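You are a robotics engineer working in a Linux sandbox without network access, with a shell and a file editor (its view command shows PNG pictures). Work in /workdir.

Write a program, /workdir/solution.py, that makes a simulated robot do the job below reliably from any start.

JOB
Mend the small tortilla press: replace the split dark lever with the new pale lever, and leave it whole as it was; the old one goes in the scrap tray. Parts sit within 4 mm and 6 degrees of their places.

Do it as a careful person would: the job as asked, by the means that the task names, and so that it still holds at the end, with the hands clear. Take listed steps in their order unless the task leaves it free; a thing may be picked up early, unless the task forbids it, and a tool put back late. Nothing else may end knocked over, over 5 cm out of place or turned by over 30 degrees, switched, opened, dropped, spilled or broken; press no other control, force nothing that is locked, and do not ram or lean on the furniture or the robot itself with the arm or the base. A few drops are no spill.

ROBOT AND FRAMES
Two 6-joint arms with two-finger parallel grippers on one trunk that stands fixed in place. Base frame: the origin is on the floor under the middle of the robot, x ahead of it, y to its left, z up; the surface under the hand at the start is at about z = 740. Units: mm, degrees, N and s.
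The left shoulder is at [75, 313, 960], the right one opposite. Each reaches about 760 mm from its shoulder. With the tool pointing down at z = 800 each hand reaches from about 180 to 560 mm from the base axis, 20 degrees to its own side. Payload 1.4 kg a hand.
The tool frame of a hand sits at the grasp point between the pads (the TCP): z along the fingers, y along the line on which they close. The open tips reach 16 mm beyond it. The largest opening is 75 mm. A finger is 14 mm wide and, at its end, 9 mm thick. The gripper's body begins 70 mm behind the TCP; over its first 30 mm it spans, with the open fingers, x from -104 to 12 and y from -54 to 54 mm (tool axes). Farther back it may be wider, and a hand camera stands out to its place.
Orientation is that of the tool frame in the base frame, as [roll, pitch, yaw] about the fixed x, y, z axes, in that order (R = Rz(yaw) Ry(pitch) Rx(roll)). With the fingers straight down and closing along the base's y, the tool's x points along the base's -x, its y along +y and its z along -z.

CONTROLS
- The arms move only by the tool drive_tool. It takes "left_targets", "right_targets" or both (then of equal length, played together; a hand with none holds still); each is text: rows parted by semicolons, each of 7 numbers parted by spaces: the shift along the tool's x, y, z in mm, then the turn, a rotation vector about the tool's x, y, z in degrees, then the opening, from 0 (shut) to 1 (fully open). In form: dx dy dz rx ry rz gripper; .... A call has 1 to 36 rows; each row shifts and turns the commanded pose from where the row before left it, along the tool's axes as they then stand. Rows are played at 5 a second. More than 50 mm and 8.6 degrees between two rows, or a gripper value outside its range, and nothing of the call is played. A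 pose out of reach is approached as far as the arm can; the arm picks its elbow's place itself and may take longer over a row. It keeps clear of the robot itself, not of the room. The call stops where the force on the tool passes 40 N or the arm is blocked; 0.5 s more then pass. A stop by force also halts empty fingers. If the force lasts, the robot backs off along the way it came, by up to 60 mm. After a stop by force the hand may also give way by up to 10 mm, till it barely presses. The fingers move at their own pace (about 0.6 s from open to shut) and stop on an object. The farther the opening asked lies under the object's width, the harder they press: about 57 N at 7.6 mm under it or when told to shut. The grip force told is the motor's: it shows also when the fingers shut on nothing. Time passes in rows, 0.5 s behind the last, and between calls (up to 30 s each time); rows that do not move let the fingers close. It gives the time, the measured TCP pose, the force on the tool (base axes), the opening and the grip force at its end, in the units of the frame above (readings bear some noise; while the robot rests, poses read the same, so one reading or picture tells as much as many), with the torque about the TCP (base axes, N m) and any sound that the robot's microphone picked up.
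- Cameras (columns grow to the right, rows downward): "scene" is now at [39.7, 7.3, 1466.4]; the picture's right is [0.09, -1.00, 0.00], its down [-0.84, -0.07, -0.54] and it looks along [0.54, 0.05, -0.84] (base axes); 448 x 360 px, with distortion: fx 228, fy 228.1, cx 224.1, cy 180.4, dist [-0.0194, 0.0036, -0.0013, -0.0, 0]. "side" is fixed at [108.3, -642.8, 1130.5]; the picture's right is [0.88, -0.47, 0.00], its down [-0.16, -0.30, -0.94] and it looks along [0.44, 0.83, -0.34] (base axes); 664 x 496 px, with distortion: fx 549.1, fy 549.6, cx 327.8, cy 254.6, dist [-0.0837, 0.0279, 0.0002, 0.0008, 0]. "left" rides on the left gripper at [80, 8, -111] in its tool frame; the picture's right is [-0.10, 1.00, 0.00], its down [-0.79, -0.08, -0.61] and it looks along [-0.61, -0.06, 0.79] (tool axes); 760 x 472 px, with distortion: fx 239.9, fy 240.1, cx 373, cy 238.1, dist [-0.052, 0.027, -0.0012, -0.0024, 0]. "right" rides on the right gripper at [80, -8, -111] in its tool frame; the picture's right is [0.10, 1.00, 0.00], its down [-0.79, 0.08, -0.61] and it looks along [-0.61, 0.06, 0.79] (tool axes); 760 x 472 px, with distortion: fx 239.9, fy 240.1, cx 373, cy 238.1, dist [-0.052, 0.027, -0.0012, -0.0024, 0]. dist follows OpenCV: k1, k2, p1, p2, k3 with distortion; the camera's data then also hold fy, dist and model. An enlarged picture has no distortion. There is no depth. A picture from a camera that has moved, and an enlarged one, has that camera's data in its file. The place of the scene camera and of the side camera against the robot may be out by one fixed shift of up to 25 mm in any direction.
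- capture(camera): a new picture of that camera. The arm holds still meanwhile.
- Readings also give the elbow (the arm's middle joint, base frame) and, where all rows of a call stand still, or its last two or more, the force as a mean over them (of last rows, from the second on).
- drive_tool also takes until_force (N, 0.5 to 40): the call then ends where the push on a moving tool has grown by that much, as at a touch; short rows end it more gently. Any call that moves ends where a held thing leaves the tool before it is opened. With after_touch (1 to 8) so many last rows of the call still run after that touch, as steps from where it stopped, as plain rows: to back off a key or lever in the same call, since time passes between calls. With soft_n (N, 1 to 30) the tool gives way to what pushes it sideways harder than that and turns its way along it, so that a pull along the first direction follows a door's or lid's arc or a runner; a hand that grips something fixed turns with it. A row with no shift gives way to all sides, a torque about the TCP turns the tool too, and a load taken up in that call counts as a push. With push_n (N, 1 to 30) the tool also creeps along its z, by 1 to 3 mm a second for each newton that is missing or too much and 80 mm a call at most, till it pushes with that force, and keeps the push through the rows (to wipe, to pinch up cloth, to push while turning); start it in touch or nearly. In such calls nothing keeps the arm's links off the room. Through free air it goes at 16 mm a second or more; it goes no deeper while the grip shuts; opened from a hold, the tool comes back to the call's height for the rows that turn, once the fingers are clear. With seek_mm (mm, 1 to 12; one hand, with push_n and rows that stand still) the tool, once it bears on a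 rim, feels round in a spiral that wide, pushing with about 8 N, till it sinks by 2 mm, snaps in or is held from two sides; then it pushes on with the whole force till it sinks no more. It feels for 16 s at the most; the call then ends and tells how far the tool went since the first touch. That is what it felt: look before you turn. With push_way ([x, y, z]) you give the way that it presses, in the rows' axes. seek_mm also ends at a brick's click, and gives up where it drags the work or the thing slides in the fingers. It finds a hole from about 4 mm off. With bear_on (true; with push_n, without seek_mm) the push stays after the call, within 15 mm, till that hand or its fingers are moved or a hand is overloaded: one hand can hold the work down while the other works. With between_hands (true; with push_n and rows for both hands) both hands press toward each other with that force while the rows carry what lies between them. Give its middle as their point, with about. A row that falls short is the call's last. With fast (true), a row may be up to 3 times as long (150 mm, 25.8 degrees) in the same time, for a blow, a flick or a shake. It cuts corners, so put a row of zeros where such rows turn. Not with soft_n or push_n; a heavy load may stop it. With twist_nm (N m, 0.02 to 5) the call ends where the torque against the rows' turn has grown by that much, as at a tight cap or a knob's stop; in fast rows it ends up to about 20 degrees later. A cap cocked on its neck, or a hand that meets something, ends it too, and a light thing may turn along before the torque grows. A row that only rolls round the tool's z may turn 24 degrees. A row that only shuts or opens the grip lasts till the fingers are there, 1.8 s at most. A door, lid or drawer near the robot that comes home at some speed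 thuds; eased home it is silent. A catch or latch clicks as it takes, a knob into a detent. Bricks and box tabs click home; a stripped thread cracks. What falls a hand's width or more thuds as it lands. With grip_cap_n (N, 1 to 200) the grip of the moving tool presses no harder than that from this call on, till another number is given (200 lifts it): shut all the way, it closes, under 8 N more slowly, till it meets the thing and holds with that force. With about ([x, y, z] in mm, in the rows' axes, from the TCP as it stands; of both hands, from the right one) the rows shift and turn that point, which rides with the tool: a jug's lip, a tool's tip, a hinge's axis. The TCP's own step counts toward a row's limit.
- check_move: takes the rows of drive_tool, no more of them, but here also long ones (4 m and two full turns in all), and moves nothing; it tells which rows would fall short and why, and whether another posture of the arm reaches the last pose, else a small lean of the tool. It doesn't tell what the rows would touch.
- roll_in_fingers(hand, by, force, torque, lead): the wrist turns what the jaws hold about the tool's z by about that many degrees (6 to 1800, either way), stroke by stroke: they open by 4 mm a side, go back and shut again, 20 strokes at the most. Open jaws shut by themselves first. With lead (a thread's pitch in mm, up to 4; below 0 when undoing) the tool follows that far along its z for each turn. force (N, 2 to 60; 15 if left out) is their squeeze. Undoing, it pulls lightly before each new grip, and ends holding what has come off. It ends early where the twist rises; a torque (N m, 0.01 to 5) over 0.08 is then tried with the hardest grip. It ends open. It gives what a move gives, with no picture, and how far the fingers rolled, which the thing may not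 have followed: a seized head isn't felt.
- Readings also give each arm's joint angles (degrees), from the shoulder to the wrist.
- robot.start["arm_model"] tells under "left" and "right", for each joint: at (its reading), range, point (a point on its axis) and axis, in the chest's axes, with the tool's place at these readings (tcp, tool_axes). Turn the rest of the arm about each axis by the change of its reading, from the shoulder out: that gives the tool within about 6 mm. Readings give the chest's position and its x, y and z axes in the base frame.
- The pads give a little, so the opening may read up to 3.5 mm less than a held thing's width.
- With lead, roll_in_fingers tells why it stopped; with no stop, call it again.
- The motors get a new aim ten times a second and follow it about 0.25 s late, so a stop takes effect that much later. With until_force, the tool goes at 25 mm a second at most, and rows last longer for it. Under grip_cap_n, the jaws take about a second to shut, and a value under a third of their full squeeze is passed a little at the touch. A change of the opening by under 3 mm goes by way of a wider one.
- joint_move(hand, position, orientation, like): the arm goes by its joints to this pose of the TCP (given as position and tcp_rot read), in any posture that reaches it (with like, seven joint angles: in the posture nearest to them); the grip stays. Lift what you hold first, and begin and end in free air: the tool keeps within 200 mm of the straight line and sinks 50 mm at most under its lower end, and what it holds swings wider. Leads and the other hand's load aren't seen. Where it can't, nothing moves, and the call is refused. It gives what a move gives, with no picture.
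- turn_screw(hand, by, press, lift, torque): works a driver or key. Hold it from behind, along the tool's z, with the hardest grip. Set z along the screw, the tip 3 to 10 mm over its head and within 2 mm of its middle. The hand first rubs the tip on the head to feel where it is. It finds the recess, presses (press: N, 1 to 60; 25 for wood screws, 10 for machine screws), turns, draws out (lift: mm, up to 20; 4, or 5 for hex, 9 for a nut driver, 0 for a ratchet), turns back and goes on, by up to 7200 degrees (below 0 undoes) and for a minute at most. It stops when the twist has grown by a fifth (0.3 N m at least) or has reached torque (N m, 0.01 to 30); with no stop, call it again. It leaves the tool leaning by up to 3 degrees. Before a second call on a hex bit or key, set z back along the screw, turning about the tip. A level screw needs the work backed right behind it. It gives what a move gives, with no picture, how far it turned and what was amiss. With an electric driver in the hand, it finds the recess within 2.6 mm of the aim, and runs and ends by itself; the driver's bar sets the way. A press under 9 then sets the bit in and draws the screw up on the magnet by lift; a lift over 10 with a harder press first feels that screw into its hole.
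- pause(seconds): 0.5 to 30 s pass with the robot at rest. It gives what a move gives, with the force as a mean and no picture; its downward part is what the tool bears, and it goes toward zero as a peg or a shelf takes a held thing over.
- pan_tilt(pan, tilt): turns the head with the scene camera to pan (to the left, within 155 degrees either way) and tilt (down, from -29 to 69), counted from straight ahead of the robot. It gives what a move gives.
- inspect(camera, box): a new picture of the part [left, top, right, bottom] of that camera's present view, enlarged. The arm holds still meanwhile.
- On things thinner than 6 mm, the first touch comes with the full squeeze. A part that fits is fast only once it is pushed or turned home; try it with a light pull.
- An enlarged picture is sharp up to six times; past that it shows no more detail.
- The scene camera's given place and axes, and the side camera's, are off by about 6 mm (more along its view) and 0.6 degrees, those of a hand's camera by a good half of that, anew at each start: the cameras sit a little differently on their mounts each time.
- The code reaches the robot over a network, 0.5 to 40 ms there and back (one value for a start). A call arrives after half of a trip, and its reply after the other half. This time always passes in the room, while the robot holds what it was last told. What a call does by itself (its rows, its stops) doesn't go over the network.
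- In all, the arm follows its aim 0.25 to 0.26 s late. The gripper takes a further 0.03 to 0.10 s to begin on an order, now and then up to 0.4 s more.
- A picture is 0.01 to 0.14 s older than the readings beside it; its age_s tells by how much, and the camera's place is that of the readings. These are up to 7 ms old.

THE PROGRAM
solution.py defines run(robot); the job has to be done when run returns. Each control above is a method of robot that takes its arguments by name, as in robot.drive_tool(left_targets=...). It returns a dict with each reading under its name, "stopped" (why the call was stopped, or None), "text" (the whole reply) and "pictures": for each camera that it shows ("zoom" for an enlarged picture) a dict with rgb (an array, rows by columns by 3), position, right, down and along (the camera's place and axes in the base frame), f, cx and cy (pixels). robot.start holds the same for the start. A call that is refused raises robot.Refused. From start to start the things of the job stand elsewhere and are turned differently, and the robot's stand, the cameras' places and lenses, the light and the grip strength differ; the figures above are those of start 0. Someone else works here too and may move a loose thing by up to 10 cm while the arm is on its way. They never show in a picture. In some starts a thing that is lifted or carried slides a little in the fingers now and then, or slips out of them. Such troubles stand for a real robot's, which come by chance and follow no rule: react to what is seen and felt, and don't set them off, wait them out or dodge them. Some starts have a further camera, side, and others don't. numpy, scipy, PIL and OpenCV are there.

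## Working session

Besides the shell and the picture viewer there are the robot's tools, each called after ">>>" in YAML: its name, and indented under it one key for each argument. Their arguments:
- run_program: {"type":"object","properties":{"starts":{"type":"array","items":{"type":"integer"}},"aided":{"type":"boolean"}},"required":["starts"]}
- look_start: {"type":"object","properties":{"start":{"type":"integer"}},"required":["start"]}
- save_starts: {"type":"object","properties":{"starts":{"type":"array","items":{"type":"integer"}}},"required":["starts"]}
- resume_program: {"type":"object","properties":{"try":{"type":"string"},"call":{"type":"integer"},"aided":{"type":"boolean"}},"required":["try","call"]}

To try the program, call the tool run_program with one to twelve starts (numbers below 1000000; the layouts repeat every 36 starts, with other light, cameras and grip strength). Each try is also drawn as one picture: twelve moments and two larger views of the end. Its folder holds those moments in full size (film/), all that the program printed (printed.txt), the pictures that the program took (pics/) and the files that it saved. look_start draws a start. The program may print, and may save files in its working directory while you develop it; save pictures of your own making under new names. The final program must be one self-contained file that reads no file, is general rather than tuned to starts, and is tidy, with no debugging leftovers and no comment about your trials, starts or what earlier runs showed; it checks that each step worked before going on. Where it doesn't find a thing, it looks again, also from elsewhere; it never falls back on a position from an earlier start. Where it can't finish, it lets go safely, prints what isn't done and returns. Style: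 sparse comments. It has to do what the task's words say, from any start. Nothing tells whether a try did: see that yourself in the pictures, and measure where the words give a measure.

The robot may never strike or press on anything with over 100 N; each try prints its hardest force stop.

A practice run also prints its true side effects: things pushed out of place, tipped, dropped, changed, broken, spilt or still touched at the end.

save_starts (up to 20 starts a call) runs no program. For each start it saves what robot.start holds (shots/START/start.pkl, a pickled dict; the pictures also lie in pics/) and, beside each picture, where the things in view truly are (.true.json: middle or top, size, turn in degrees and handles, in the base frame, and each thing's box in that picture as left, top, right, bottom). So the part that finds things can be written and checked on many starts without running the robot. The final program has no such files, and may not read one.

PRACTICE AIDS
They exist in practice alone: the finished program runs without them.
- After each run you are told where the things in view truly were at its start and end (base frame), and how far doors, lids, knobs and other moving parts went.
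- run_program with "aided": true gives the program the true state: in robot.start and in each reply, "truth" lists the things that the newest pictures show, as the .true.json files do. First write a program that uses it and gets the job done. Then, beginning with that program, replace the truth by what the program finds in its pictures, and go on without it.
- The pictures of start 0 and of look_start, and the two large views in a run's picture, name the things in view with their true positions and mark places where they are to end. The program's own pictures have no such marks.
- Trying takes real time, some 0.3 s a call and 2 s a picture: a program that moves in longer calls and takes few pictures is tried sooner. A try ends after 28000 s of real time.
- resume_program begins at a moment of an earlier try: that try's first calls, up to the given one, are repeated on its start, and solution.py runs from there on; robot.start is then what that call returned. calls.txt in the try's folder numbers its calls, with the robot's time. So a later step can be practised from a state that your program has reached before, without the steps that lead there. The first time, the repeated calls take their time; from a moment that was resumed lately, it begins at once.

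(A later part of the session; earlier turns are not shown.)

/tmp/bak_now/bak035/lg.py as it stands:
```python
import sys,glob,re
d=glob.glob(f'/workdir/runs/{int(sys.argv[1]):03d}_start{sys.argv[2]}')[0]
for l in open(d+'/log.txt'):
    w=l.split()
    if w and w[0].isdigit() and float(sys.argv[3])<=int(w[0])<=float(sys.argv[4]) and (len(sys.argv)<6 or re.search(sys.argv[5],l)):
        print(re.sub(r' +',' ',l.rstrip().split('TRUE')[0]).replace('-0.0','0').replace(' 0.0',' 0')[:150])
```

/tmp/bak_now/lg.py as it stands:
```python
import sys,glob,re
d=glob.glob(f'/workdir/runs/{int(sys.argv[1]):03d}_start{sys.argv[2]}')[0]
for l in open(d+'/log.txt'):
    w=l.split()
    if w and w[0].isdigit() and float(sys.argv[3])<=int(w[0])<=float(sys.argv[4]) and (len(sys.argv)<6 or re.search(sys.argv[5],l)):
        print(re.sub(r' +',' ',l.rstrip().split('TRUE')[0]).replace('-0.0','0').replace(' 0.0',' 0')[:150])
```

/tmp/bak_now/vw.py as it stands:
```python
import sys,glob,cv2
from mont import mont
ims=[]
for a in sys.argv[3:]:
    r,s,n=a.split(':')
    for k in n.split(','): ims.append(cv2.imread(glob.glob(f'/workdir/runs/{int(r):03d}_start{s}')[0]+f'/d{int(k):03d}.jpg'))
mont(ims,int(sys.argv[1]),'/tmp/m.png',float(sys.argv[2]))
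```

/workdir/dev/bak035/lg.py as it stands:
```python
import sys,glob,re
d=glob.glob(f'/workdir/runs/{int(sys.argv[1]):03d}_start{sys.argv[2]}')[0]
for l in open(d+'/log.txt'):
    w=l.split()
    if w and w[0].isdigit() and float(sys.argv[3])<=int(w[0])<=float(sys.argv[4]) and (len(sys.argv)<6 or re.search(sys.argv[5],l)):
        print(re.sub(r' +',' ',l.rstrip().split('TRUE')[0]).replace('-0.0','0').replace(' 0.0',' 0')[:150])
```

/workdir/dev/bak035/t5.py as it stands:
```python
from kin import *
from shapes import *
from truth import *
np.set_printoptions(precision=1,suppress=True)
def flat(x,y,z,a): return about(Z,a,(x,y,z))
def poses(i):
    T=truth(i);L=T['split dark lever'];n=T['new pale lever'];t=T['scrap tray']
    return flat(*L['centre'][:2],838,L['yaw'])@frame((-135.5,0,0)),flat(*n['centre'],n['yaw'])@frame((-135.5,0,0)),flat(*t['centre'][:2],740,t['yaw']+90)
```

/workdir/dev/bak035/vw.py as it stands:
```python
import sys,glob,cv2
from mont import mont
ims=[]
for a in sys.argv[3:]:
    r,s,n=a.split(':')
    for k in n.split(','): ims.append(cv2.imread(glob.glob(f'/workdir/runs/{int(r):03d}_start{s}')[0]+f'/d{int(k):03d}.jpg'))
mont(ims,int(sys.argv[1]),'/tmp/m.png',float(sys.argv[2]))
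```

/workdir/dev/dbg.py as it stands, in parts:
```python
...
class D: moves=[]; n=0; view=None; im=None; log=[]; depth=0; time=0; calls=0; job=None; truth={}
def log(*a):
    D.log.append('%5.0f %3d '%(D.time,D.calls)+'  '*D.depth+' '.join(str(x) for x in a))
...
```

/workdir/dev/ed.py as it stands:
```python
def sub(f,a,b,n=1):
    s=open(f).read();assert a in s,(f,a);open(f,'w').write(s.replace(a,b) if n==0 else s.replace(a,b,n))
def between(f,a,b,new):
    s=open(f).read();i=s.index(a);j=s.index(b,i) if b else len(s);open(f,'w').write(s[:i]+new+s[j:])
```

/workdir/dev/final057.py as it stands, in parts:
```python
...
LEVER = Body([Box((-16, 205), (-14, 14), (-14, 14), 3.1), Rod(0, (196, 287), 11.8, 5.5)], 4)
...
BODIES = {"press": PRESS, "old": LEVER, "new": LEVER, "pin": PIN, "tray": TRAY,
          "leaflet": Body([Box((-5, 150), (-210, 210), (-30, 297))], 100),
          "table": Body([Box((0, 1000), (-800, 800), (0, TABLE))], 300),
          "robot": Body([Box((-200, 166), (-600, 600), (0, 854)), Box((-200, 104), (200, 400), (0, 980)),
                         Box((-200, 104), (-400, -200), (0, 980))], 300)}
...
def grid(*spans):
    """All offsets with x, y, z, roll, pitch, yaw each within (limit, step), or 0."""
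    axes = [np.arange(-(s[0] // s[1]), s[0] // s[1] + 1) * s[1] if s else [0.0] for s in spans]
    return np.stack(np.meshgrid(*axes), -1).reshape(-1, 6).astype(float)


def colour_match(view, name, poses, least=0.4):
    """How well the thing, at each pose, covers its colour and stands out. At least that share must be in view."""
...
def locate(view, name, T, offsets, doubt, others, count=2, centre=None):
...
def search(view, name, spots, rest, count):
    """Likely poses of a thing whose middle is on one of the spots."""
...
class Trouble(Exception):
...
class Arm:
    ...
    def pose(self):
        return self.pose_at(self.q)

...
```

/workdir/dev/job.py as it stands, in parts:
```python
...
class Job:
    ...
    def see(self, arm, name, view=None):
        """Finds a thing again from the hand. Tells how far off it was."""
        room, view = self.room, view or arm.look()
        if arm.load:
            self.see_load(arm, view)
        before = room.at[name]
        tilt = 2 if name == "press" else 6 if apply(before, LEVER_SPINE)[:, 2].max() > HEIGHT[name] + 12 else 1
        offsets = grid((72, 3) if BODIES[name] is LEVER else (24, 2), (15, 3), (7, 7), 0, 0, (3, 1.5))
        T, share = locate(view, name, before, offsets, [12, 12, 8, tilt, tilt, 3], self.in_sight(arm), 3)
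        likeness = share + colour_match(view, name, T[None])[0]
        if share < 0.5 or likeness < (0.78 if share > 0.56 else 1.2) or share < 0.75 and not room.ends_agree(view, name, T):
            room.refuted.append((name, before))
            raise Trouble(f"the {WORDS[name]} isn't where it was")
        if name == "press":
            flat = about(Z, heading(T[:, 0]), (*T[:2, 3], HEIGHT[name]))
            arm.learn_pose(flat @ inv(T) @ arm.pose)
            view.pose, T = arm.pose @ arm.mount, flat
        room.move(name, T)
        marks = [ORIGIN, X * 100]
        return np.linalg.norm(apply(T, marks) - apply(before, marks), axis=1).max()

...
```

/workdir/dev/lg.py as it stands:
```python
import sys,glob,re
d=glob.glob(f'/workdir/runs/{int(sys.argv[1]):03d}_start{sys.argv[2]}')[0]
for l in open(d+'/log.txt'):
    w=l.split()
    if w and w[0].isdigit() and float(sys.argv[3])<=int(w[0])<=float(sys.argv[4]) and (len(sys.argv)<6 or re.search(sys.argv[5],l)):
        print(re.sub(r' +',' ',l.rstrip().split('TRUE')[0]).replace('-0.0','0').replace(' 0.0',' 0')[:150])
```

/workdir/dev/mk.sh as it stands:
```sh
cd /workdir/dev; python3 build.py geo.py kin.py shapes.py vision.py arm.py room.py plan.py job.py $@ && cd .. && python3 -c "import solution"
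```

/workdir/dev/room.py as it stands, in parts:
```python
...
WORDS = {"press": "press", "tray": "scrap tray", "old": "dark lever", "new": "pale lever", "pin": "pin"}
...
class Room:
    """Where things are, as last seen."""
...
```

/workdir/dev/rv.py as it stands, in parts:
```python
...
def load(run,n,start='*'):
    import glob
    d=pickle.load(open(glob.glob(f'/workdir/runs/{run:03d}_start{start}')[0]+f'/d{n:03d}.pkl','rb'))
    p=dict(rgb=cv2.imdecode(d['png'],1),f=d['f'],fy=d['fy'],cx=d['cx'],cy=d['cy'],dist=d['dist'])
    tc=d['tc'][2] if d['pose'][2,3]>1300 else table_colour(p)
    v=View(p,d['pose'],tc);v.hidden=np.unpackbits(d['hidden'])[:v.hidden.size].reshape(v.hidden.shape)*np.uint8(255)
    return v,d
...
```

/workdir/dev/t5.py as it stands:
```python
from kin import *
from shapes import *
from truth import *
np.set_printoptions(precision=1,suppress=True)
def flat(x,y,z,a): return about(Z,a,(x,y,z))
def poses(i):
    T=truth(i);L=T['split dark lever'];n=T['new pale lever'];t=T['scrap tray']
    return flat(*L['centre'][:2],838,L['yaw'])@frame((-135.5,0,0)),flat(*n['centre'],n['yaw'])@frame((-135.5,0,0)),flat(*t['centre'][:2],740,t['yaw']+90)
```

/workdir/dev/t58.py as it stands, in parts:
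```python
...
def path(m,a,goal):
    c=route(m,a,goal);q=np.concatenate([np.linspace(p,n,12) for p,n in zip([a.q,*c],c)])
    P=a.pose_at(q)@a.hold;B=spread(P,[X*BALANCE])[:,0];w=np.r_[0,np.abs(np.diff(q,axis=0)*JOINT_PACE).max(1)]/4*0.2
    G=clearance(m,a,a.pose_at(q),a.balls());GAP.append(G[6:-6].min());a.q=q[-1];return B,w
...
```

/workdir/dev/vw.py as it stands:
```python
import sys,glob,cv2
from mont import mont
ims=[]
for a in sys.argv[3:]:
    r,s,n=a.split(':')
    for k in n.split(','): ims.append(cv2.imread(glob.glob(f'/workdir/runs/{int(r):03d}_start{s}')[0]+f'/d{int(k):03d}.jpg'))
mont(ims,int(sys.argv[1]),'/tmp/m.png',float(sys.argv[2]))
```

```bash
cd /workdir/dev; python3 lg.py 58 262 150 420 'tray|plan|!!|hunt|scrap|hold|#.*old' | cut -c1-170; echo; python3 lg.py 58 273 200 236 | cut -c1-170
```

```text
 151 76 plan right x 120.0 tw 180 p 30 from [299.5 224.8 754. ] -60 to [ 635.8 -201.2 758. ] -180 scrap
 167 80 #16 old q0.80 c0.84 d -3.2 -5.1 -8.9 0.1 -0.3 1.0
 171 83 #17 old q0.88 c0.89 d -3.1 1.1 2.8 0 -0.1 0
 181 90 #18 old q0.88 c0.78 d -4.5 -0.4 1.8 -0.1 0 0.2
 181 90 hold [120.1 0. 5.5] pitch 29.8 w 27.3 on press -63.2 -195.0 -48.0 0 -0.4 0.6
 181 90 scrap right
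 190 92 #19 old q0.86 c0.89 d -3.9 0 -1.2 0 -0.2 0
 190 92 hold [120.1 -0. 6.3] pitch 30.0 w 27.2 on press 448.7 -243.2 -34.2 -1.6 -1.2 -120.0
 190 92 #19 tray q0.56 c0.43 d -2.7 -13.4 1.6 0 -0.1 1.0
 190 92 !! scrap Trouble("the scrap tray isn't where it was")
 203 97 #20 old q0.93 c0.61 d -4.3 0.2 -3.2 0 -0.1 -0.1
 203 97 hold [120.1 0. 9.2] pitch 30.1 w 27.2 on press -92.5 -137.4 -55.2 -0.8 -1.1 -30.5
 219 104 hunt press [540. 158.2 797.9] -59.3 [([561.0, 171.0, 798.0], -59.0)]
 219 104 hunt tray [ 501.6 -201.6 773. ] -179.9 [([512.0, -200.0, 757.0], -90.0)]
 219 104 hunt new [488.7 -70.9 754. ] -6.0 [([500.0, -68.0, 754.0], -6.0)]
 219 105 hunt new [488.5 -71.3 754. ] -6.1 [([500.0, -68.0, 754.0], -6.0)]
 219 105 hunt old [337. 146. 754.] -90.0 [([344.0, 149.0, 754.0], -90.0)]
 219 106 hunt old [336.1 145.4 754. ] -90.1 [([344.0, 149.0, 754.0], -90.0)]
 236 110 plan right x 120.0 tw 180 p 30 from [336.3 279.7 754. ] -90 to [ 635.9 -201.4 758. ] -180 scrap
 252 114 #26 old q0.77 c0.77 d 1.1 -4.7 -4.8 -0.1 -0.1 0.7
 258 117 #27 old q0.88 c0.91 d -3.8 -0.6 3.0 0 0.1 -0.2
 267 124 #28 old q0.92 c0.69 d -5.0 -0.7 2.5 0 1.1 0.3
 267 124 hold [120.4 -0. 7.6] pitch 29.1 w 27.5 on press -86.9 -136.9 -48.1 -0.6 0.7 -29.9
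 267 124 scrap right
 276 126 #29 old q0.72 c0.91 d -4.8 0 -3.7 0 -0.3 -0.1
 276 126 hold [120.4 0.2 10.7] pitch 29.4 w 27.4 on press 451.8 -242.6 -36.1 -1.3 -0.8 -120.5
 276 126 #29 tray q0.55 c0.42 d 2.2 12.4 1.1 0 0.2 1.0
 276 126 !! scrap Trouble("the scrap tray isn't where it was")
 288 131 #30 old q0.86 c0.59 d -5.2 0.2 0.1 -0.1 -0.1 0
 288 131 hold [120.4 -0. 10.4] pitch 29.5 w 27.4 on press -97.3 -151.6 -50.2 -0.7 -0.8 -30.2
 306 140 hunt press [540. 158.2 797.9] -59.3 [([561.0, 171.0, 798.0], -59.0)]
 306 140 hunt tray [ 501.6 -201.6 773. ] 0.1 [([512.0, -200.0, 757.0], -90.0)]
 306 140 hunt new [488.8 -70.9 754. ] -6.0 [([500.0, -68.0, 754.0], -6.0)]
 306 141 hunt new [488.5 -71.3 754. ] -6.1 [([500.0, -68.0, 754.0], -6.0)]
 306 141 hunt old [324.4 150.2 754. ] -89.6 [([331.0, 154.0, 754.0], -90.0)]
 306 142 hunt old [323.7 149.8 754. ] -89.9 [([331.0, 154.0, 754.0], -90.0)]
 326 146 plan right x 120.0 tw 180 p 24 from [323.5 284.1 754. ] -90 to [ 635.9 -201.4 758. ] -180 scrap
 341 150 #36 old q0.19 c0.20 d 41.7 10.0 7.1 0 0 2.0
 341 150 !! grasp Trouble("the dark lever isn't where it was")
 356 157 hunt press [540.1 158.3 797.9] -59.3 [([561.0, 171.0, 798.0], -59.0)]
 356 157 hunt tray [ 501.6 -201.6 773. ] 0.1 [([512.0, -200.0, 757.0], -90.0)]
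 356 157 hunt new [488.7 -70.9 754. ] -6.0 [([500.0, -68.0, 754.0], -6.0)]
 356 158 hunt new [488.5 -71.3 754. ] -6.1 [([500.0, -68.0, 754.0], -6.0)]
 356 158 hunt old [402. 143.8 754. ] -63.1 [([410.0, 147.0, 754.0], -63.0)]
 356 159 hunt old [401.4 142.9 754. ] -63.1 [([410.0, 147.0, 754.0], -63.0)]
 374 163 plan left x 120.0 tw 0 p 10 from [340.6 262.7 754. ] -63 to [318.6 253.7 754. ] -70 relay
 384 166 #42 old q0.95 c0.90 d 0.1 -0.5 -1.6 0.1 -0.2 -0.4
 391 169 #43 old q0.96 c0.94 d 1.6 -0.1 0.6 0 0 0.1
 400 176 #44 old q0.78 c0.90 d 2.2 -0.3 -1.2 0 -0.3 0.1
 400 176 hold [119.5 0.1 9. ] pitch 9.6 w 27.2 on press -71.0 -135.8 -46.4 -0.3 -0.3 -3.8
 404 178 #45 old q0.79 c0.89 d 0.9 0 -0.3 0 -0.3 0
 404 178 hold [119.5 0.1 8.7] pitch 9.4 w 27.2 on press -74.4 -157.5 -46.5 -0.3 0 -10.2
 412 183 plan right x 120.0 tw 180 p 30 from [318.6 253.7 754. ] -70 to [ 635.9 -201.3 758. ] -180 scrap

 209 101 #21 new q0.92 c0.97 d -0.7 -2.2 6.7 0 0.1 0.1
 214 104 #22 new q0.93 c0.97 d -0.4 -1.3 -0.7 -0.1 -0.1 -0.1
 215 105 settle 6.0 [-1.1 -3. 5. ] F [2.5, -2.7, 0]
 221 110 settle 1.4 [0.5 0. 1.2] F [4.4, -6.2, 0.3]
 222 111 fingers 0 27.3 54.2
 222 111 lift left
 225 113 #23 new q0.36 c0.43 d -5.9 -0.1 -12.7 0 -12.0 0
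 225 113 #23 new q0.59 c0.90 d -3.6 -0.5 0.8 0 1.1 0.8
 225 113 hold [65.2 -0.4 21.6] pitch 25.5 w 27.2 on press 156.5 -235.2 -57.9 -0.3 1.8 43.0
 227 114 release left
 227 114 let_go left
 229 115 fingers 37.1 37.1 0.1
 230 116 fingers 54.0 54.0 0.1
 232 117 !! lift Trouble("the pale lever doesn't come up")
 232 117 recover
 233 118 let_go left
 234 119 fingers 54.0 54.0 0.1
```

```bash
cd /workdir/dev; python3 vw.py 2 0.85 58:262:19,29,47,48; python3 lg.py 58 262 412 480 'tray|plan|!!|hunt|scrap|hold|#.*old' | cut -c1-170; cd ../runs; grep -h '#.* tray q' 05[5-8]_*/log.txt 04[5-7]_*/log.txt | awk '{print $5,$6}' | sort | head -30 | tr '\n' ';'
```

```text
 412 183 plan right x 120.0 tw 180 p 30 from [318.6 253.7 754. ] -70 to [ 635.9 -201.3 758. ] -180 scrap
 426 187 #46 old q0.77 c0.74 d -1.6 -3.7 -9.5 -0.1 -0.4 0.7
 432 190 #47 old q0.78 c0.91 d -4.8 -0.3 3.8 0 -0.1 0.1
 442 197 #48 old q0.90 c0.79 d -6.1 -0.3 3.5 -0.1 0.9 0.2
 442 197 hold [119.3 0. 4.9] pitch 29.1 w 27.3 on press -73.8 -165.9 -53.5 -1.1 -0.2 -9.3
 442 197 scrap right
 449 199 #49 old q0.85 c0.88 d -5.7 -0.1 0 0 -0.2 0.1
 449 199 hold [119.3 -0. 4.5] pitch 29.2 w 27.3 on press 454.3 -242.7 -29.4 -1.2 -1.2 -120.1
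 449 199 #49 tray q0.66 c0.27 d 0.2 -7.7 -5.0 0.1 -0.1 1.0
 454 201 #50 old q0.87 c0.89 d -5.6 0.1 -0.2 0 -0.1 0
 454 201 hold [119.3 -0.1 4.5] pitch 29.4 w 27.3 on press 488.2 -121.1 -49.7 -0.8 -0.6 -119.7
 466 209 plan left x 62.0 tw 0 p 24 from [355. -57.1 754. ] -6 to [490.9 270.6 838. ] -60 seat
q0.55 c0.42;q0.56 c0.43;q0.64 c0.37;q0.65 c0.61;q0.66 c0.27;q0.69 c0.68;q0.73 c0.29;q0.74 c0.40;q0.74 c0.48;q0.75 c0.33;q0.76 c0.43;q0.78 c0.72;q0.78 c0.84;q0.79 c0.14;q0.79 c0.79;q0.80 c0.28;q0.80 c0.37;q0.80 c0.39;q0.80 c0.68;q0.81 c0.41;q0.81 c0.44;q0.81 c0.87;q0.82 c0.41;q0.82 c0.70;q0.83 c0.36;q0.83 c0.36;q0.83 c0.39;q0.83 c0.76;q0.83 c0.89;q0.84 c0.44;
```

View /tmp/m.png

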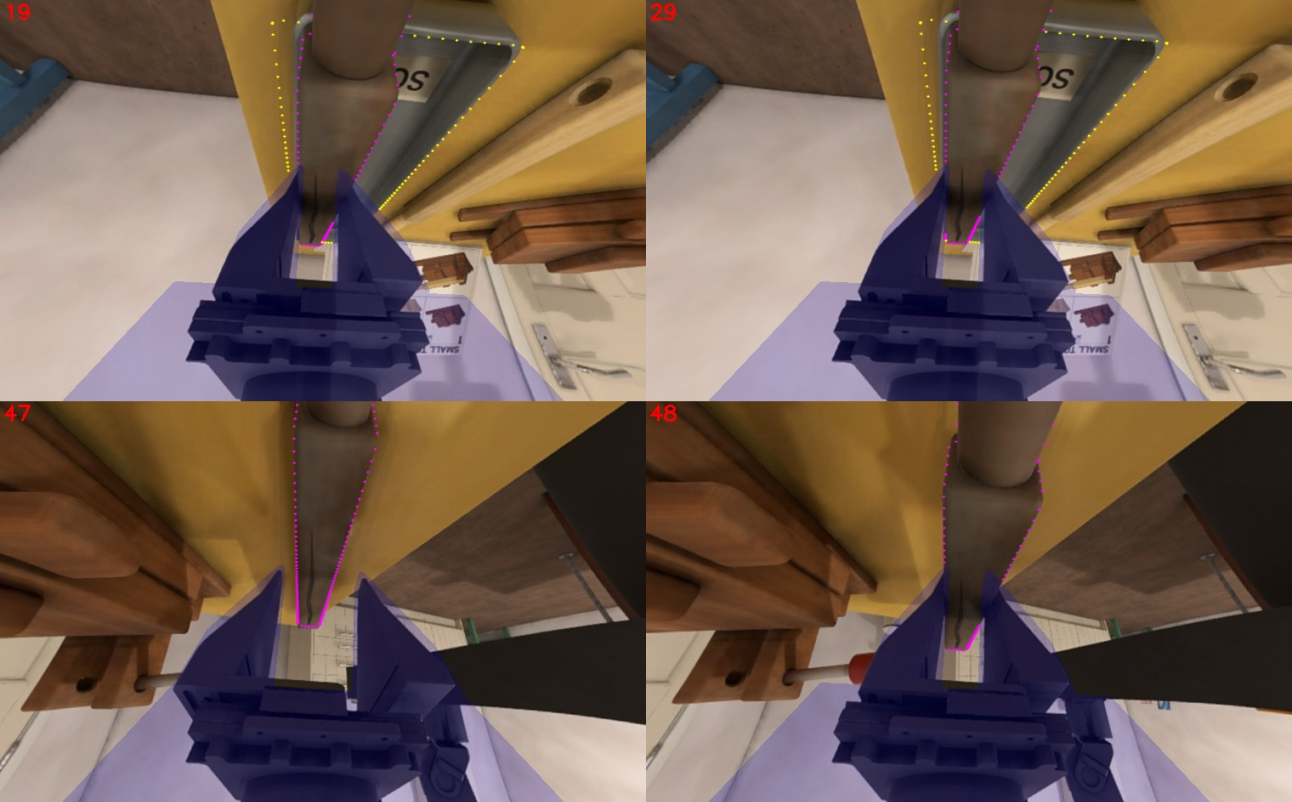

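```bash
cd /workdir/dev; cat rv.py; cat > t60.py <<'E'
from rv import *
import glob,re,sys
from multiprocessing import Pool
C=[]
for f in sorted(glob.glob('/workdir/runs/05[5-8]_*/log.txt')+glob.glob('/workdir/runs/04[5-7]_*/log.txt')):
    run,st=map(int,re.findall(r'(\d+)_start(\d+)',f)[0])
    for l in open(f):
        m=re.search(r'#(\d+) tray q([\d.]+)',l)
        if m: C.append((float(m[2]),run,st,int(m[1])))
C.sort()
def one(c):
    q,run,st,n=c
    v,d=load(run,n,st)
    if v.pose[2,3]>1300: return ''
    before=d['at']['tray'];others={k:T for k,T in d['at'].items() if k in WORDS}
    if d['name']=='old': others['old']=d['T']
    o=f'{run} {st} #{n} q{q}'
    for z in ((7,7),(14,7)):
        T,s=locate(v,'tray',before,grid((24,2),(15,3),z,0,0,(3,1.5)),[12,12,8,1,1,3],others,3)
        o+=f' | {s:.2f} {colour_match(v,"tray",T[None])[0]:.2f} {(T-before)[:3,3].round(0)}'
    return o
if __name__=='__main__':
    for o in Pool(2).map(one,C[:30]): print(o)
E
time python3 t60.py
```

```text
from job import *
import pickle
from mont import mont
from t5 import poses
np.set_printoptions(precision=1, suppress=True, linewidth=200)
def load(run,n,start='*'):
    import glob
    d=pickle.load(open(glob.glob(f'/workdir/runs/{run:03d}_start{start}')[0]+f'/d{n:03d}.pkl','rb'))
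    p=dict(rgb=cv2.imdecode(d['png'],1),f=d['f'],fy=d['fy'],cx=d['cx'],cy=d['cy'],dist=d['dist'])
    tc=d['tc'][2] if d['pose'][2,3]>1300 else table_colour(p)
    v=View(p,d['pose'],tc);v.hidden=np.unpackbits(d['hidden'])[:v.hidden.size].reshape(v.hidden.shape)*np.uint8(255)
    return v,d
def draw(v,items,k=1,box=None):
    im=cv2.resize(v.rgb[:,:,::-1],None,fx=k,fy=k,interpolation=cv2.INTER_CUBIC)
    for name,T,c,*o in items:
        for u in v.project(v.contour(name,T,o[0] if o else {})[0]): cv2.circle(im,tuple(np.round(((u+.5)*k-.5)*8).astype(int)),8,c,-1,cv2.LINE_AA,3)
    return im if box is None else im[box[1]*k:box[3]*k,box[0]*k:box[2]*k]
def s6(T): return np.r_[T[:3,3],turn_of(T)]
58 262 #29 q0.55 | 0.55 0.41 [ -2. -12.   1.] | 0.76 0.20 [  3.  -1. -12.]
58 262 #19 q0.56 | 0.55 0.43 [ -3. -13.   2.] | 0.82 0.23 [  3.  -1. -12.]
56 241 #15 q0.64 | 0.70 0.47 [ 8. -3.  4.] | 0.70 0.47 [ 8. -3.  4.]
55 222 #19 q0.65 | 0.65 0.62 [-1.  0. -1.] | 0.65 0.62 [-1.  0. -1.]
58 262 #49 q0.66 | 0.65 0.28 [ 0. -8. -5.] | 0.80 0.25 [  4.   0. -14.]
55 226 #19 q0.69 | 0.68 0.70 [ 1. -3. -6.] | 0.68 0.70 [ 1. -3. -6.]
56 234 #27 q0.73 | 0.72 0.31 [ 1. -8. -2.] | 0.78 0.30 [  3.   2. -13.]
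46 196 #15 q0.74 | 0.72 0.49 [-2. -2.  5.] | 0.72 0.49 [-2. -2.  5.]
58 270 #19 q0.74 | 0.81 0.37 [4. 1. 1.] | 0.81 0.37 [4. 1. 1.]
47 212 #16 q0.75 | 0.76 0.31 [ 9.  7. -7.] | 0.76 0.31 [ 9.  7. -7.]
58 258 #32 q0.76 | 0.76 0.47 [ 0.  5. -2.] | 0.76 0.47 [ 0.  5. -2.]
46 199 #15 q0.78 | 0.78 0.85 [-0.  4. -4.] | 0.78 0.85 [-0.  4. -4.]
47 211 #19 q0.78 | 0.78 0.72 [-4. -9. -4.] | 0.78 0.72 [-4. -9. -4.]
47 205 #15 q0.79 | 0.81 0.17 [14. -9.  4.] | 0.81 0.17 [14. -9.  4.]
55 230 #19 q0.79 | 0.79 0.71 [-2.  5. -3.] | 0.79 0.71 [-2.  5. -3.]
46 198 #19 q0.8 | 0.80 0.69 [10.  8. -3.] | 0.80 0.69 [10.  8. -3.]
47 208 #15 q0.8 | 0.96 0.38 [ 9. -8. -3.] | 0.96 0.38 [ 9. -8. -3.]
55 227 #19 q0.8 | 0.80 0.38 [-2. -5. -6.] | 0.80 0.38 [-2. -5. -6.]
55 232 #15 q0.8 | 0.82 0.39 [ 11. -12.   0.] | 0.82 0.39 [ 11. -12.   0.]
56 238 #17 q0.81 | 0.81 0.42 [2. 2. 0.] | 0.81 0.42 [2. 2. 0.]
56 242 #15 q0.81 | 0.83 0.76 [-2. -0. -3.] | 0.83 0.76 [-2. -0. -3.]
58 280 #15 q0.81 | 0.96 0.37 [ 5. -2. -4.] | 0.96 0.37 [ 5. -2. -4.]
55 224 #19 q0.82 | 0.82 0.41 [-3. -6. -4.] | 0.82 0.41 [-3. -6. -4.]
56 237 #19 q0.82 | 0.82 0.73 [-0. -0. -2.] | 0.82 0.73 [-0. -0. -2.]
45 189 #19 q0.83 | 0.83 0.40 [ 1. -2. -1.] | 0.83 0.40 [ 1. -2. -1.]
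46 194 #16 q0.83 | 0.83 0.66 [-1. -8. -2.] | 0.83 0.66 [-1. -8. -2.]
46 200 #16 q0.83 | 0.83 0.84 [-2. -3. -6.] | 0.83 0.84 [-2. -3. -6.]
55 221 #19 q0.83 | 0.96 0.14 [ 0. -5.  1.] | 0.96 0.14 [ 0. -5.  1.]
58 288 #15 q0.83 | 0.83 0.32 [ 6.  9. -6.] | 0.83 0.32 [ 6.  9. -6.]
47 209 #15 q0.84 | 0.84 0.50 [ 5. -6.  6.] | 0.84 0.50 [ 5. -6.  6.]
real	0m25.225s
user	0m40.349s
sys	0m3.153s
```

```bash
cd /workdir/dev; cat > /tmp/p3.py <<'E'
import sys; sys.path.insert(0,'/workdir/dev')
from ed import *
sub('job.py','''        offsets = grid((72, 3) if BODIES[name] is LEVER else (24, 2), (15, 3), (7, 7), 0, 0, (3, 1.5))
''','''        offsets = grid((72, 3) if BODIES[name] is LEVER else (24, 2), (15, 3), (14 if name == "tray" else 7, 7), 0, 0, (3, 1.5))
''')
E
python3 /tmp/p3.py; cat e15.py; sh mk.sh dbg.py e15.py
```

```text
from dbg import *
_sv=Room.survey
def _s(self,glance):
    first='pin' not in self.at
    _sv(self,glance)
    if first:
        self.at['pin']=self.at['press']@resting_pin(57.5);del self.at['old'];_sv(self,glance)
Room.survey=_s
```

>>> resume_program:
  try: "057_start255"
  call: 95
  aided: true

```text
start 255: the program ran to its end; ended at 556 s after 184 calls; force stops 0; side effects: none; picture: runs/059_start255/film.png
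truly, at the start (base frame, mm): small tortilla press middle [461.0, 181.0, 798.0], turned -111.0 degrees; new pale lever middle [457.0, -48.0, 754.0], turned 3.0 degrees; red-knobbed pivot pin middle [496.0, 296.0, 838.0], turned -111.0 degrees; split dark lever middle [455.0, 167.0, 838.0], turned -111.0 degrees; mend tray top [462.0, -150.0, 744.0], turned -90.0 degrees; small tortilla press lid middle [462.0, 190.0, 797.0], turned to -0.0 degrees (shut 0.0, open 105.0); scrap tray middle [462.0, -150.0, 757.0], turned -90.0 degrees
truly, at the end (base frame, mm): small tortilla press middle [461.0, 181.0, 798.0], turned -111.0 degrees; new pale lever middle [456.0, 167.0, 838.0], turned -111.0 degrees; red-knobbed pivot pin middle [497.0, 296.0, 838.0], turned -111.0 degrees; split dark lever middle [461.0, -153.0, 758.0], turned 180.0 degrees; mend tray top [462.0, -150.0, 744.0], turned -90.0 degrees; small tortilla press lid middle [462.0, 190.0, 797.0], turned to -0.0 degrees (shut 0.0, open 105.0)
truly, parts that move: small tortilla press lid turns from 0 (shut) to 105 (open) degrees: -0 at the start, -0 to -0 on the way, -0 at the end
t266 grasp Setback: the dark lever isn't where it was.
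Done: the pale lever is pinned in the press and the dark one lies in the scrap tray.
```

```bash
cd /workdir/dev; cat > e17.py <<'E'
from dbg import *
_scrap=Job.scrap
def _s(self,arm,place):
    _scrap(self,arm,place);D.blind=True;del self.room.at['old'];raise Trouble('hidden')
Job.scrap=_s
_hunt2=Room.hunt
def _h(self,view,name,*a):
    if name=='old' and getattr(D,'blind',0): raise Trouble('blind')
    return _hunt2(self,view,name,*a)
Room.hunt=_h
E
sh mk.sh dbg.py e17.py
```

```text
(no output)
```

>>> run_program:
  starts: [12,13]
  aided: true

```text
start 12: the program ran to its end; ended at 702 s after 296 calls; force stops 0; side effects: none; picture: runs/060_start12/film.png
truly, at the start (base frame, mm): small tortilla press middle [369.0, 54.0, 798.0], turned -89.0 degrees; new pale lever middle [418.0, -159.0, 754.0], turned -171.0 degrees; red-knobbed pivot pin middle [358.0, 174.0, 838.0], turned -89.0 degrees; split dark lever middle [370.0, 39.0, 838.0], turned -89.0 degrees; mend tray top [412.0, -300.0, 744.0], turned -90.0 degrees; small tortilla press lid middle [367.0, 62.0, 797.0], turned to -0.0 degrees (shut 0.0, open 105.0); scrap tray middle [412.0, -300.0, 757.0], turned -90.0 degrees
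truly, at the end (base frame, mm): small tortilla press middle [369.0, 54.0, 798.0], turned -89.0 degrees; new pale lever middle [369.0, 38.0, 838.0], turned -89.0 degrees; red-knobbed pivot pin middle [358.0, 174.0, 838.0], turned -89.0 degrees; split dark lever middle [413.0, -300.0, 758.0], turned -180.0 degrees; mend tray top [412.0, -300.0, 744.0], turned -90.0 degrees; scrap tray middle [412.0, -300.0, 757.0], turned -90.0 degrees
truly, parts that move: small tortilla press lid turns from 0 (shut) to 105 (open) degrees: -0 at the start, -0 to -0 on the way, -0 at the end
t158 move_lever Setback: hidden.
t189 survey Setback: blind.
t212 survey Setback: blind.
t236 survey Setback: blind.
t261 survey Setback: blind.
t284 survey Setback: blind.
t309 survey Setback: blind.
t331 survey Setback: blind.
t355 survey Setback: blind.
t378 survey Setback: blind.
t402 survey Setback: blind.
t424 survey Setback: blind.
The dark lever is given up; mending the press all the same.
t467 grasp Setback: the pale lever isn't where it was.
Not done: the dark lever isn't seen in the scrap tray.

start 13: the program ran to its end; ended at 710 s after 308 calls; force stops 0; side effects: none; picture: runs/060_start13/film.png
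truly, at the start (base frame, mm): small tortilla press middle [537.0, 56.0, 798.0], turned -72.0 degrees; new pale lever middle [511.0, -180.0, 754.0], turned 172.0 degrees; red-knobbed pivot pin middle [492.0, 168.0, 838.0], turned -72.0 degrees; split dark lever middle [542.0, 41.0, 838.0], turned -72.0 degrees; mend tray top [512.0, -300.0, 744.0], turned -90.0 degrees; small tortilla press lid middle [533.0, 63.0, 797.0], turned to -0.0 degrees (shut 0.0, open 105.0); scrap tray middle [512.0, -300.0, 757.0], turned -90.0 degrees
truly, at the end (base frame, mm): small tortilla press middle [537.0, 56.0, 798.0], turned -72.0 degrees; new pale lever middle [542.0, 41.0, 838.0], turned -72.0 degrees; red-knobbed pivot pin middle [493.0, 168.0, 838.0], turned -72.0 degrees; split dark lever middle [514.0, -302.0, 758.0], turned 180.0 degrees; mend tray top [512.0, -300.0, 744.0], turned -90.0 degrees; scrap tray middle [512.0, -300.0, 757.0], turned -90.0 degrees
truly, parts that move: small tortilla press lid turns from 0 (shut) to 105 (open) degrees: -0 at the start, -0 to -0 on the way, -0 at the end
t191 move_lever Setback: hidden.
t222 survey Setback: blind.
t246 survey Setback: blind.
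t270 survey Setback: blind.
t293 survey Setback: blind.
t316 survey Setback: blind.
t340 survey Setback: blind.
t363 survey Setback: blind.
t385 survey Setback: blind.
t410 survey Setback: blind.
t433 survey Setback: blind.
t457 survey Setback: blind.
The dark lever is given up; mending the press all the same.
Not done: the dark lever isn't seen in the scrap tray.
```

```bash
cd /workdir/dev; sh mk.sh dbg.py
```

```text
(no output)
```

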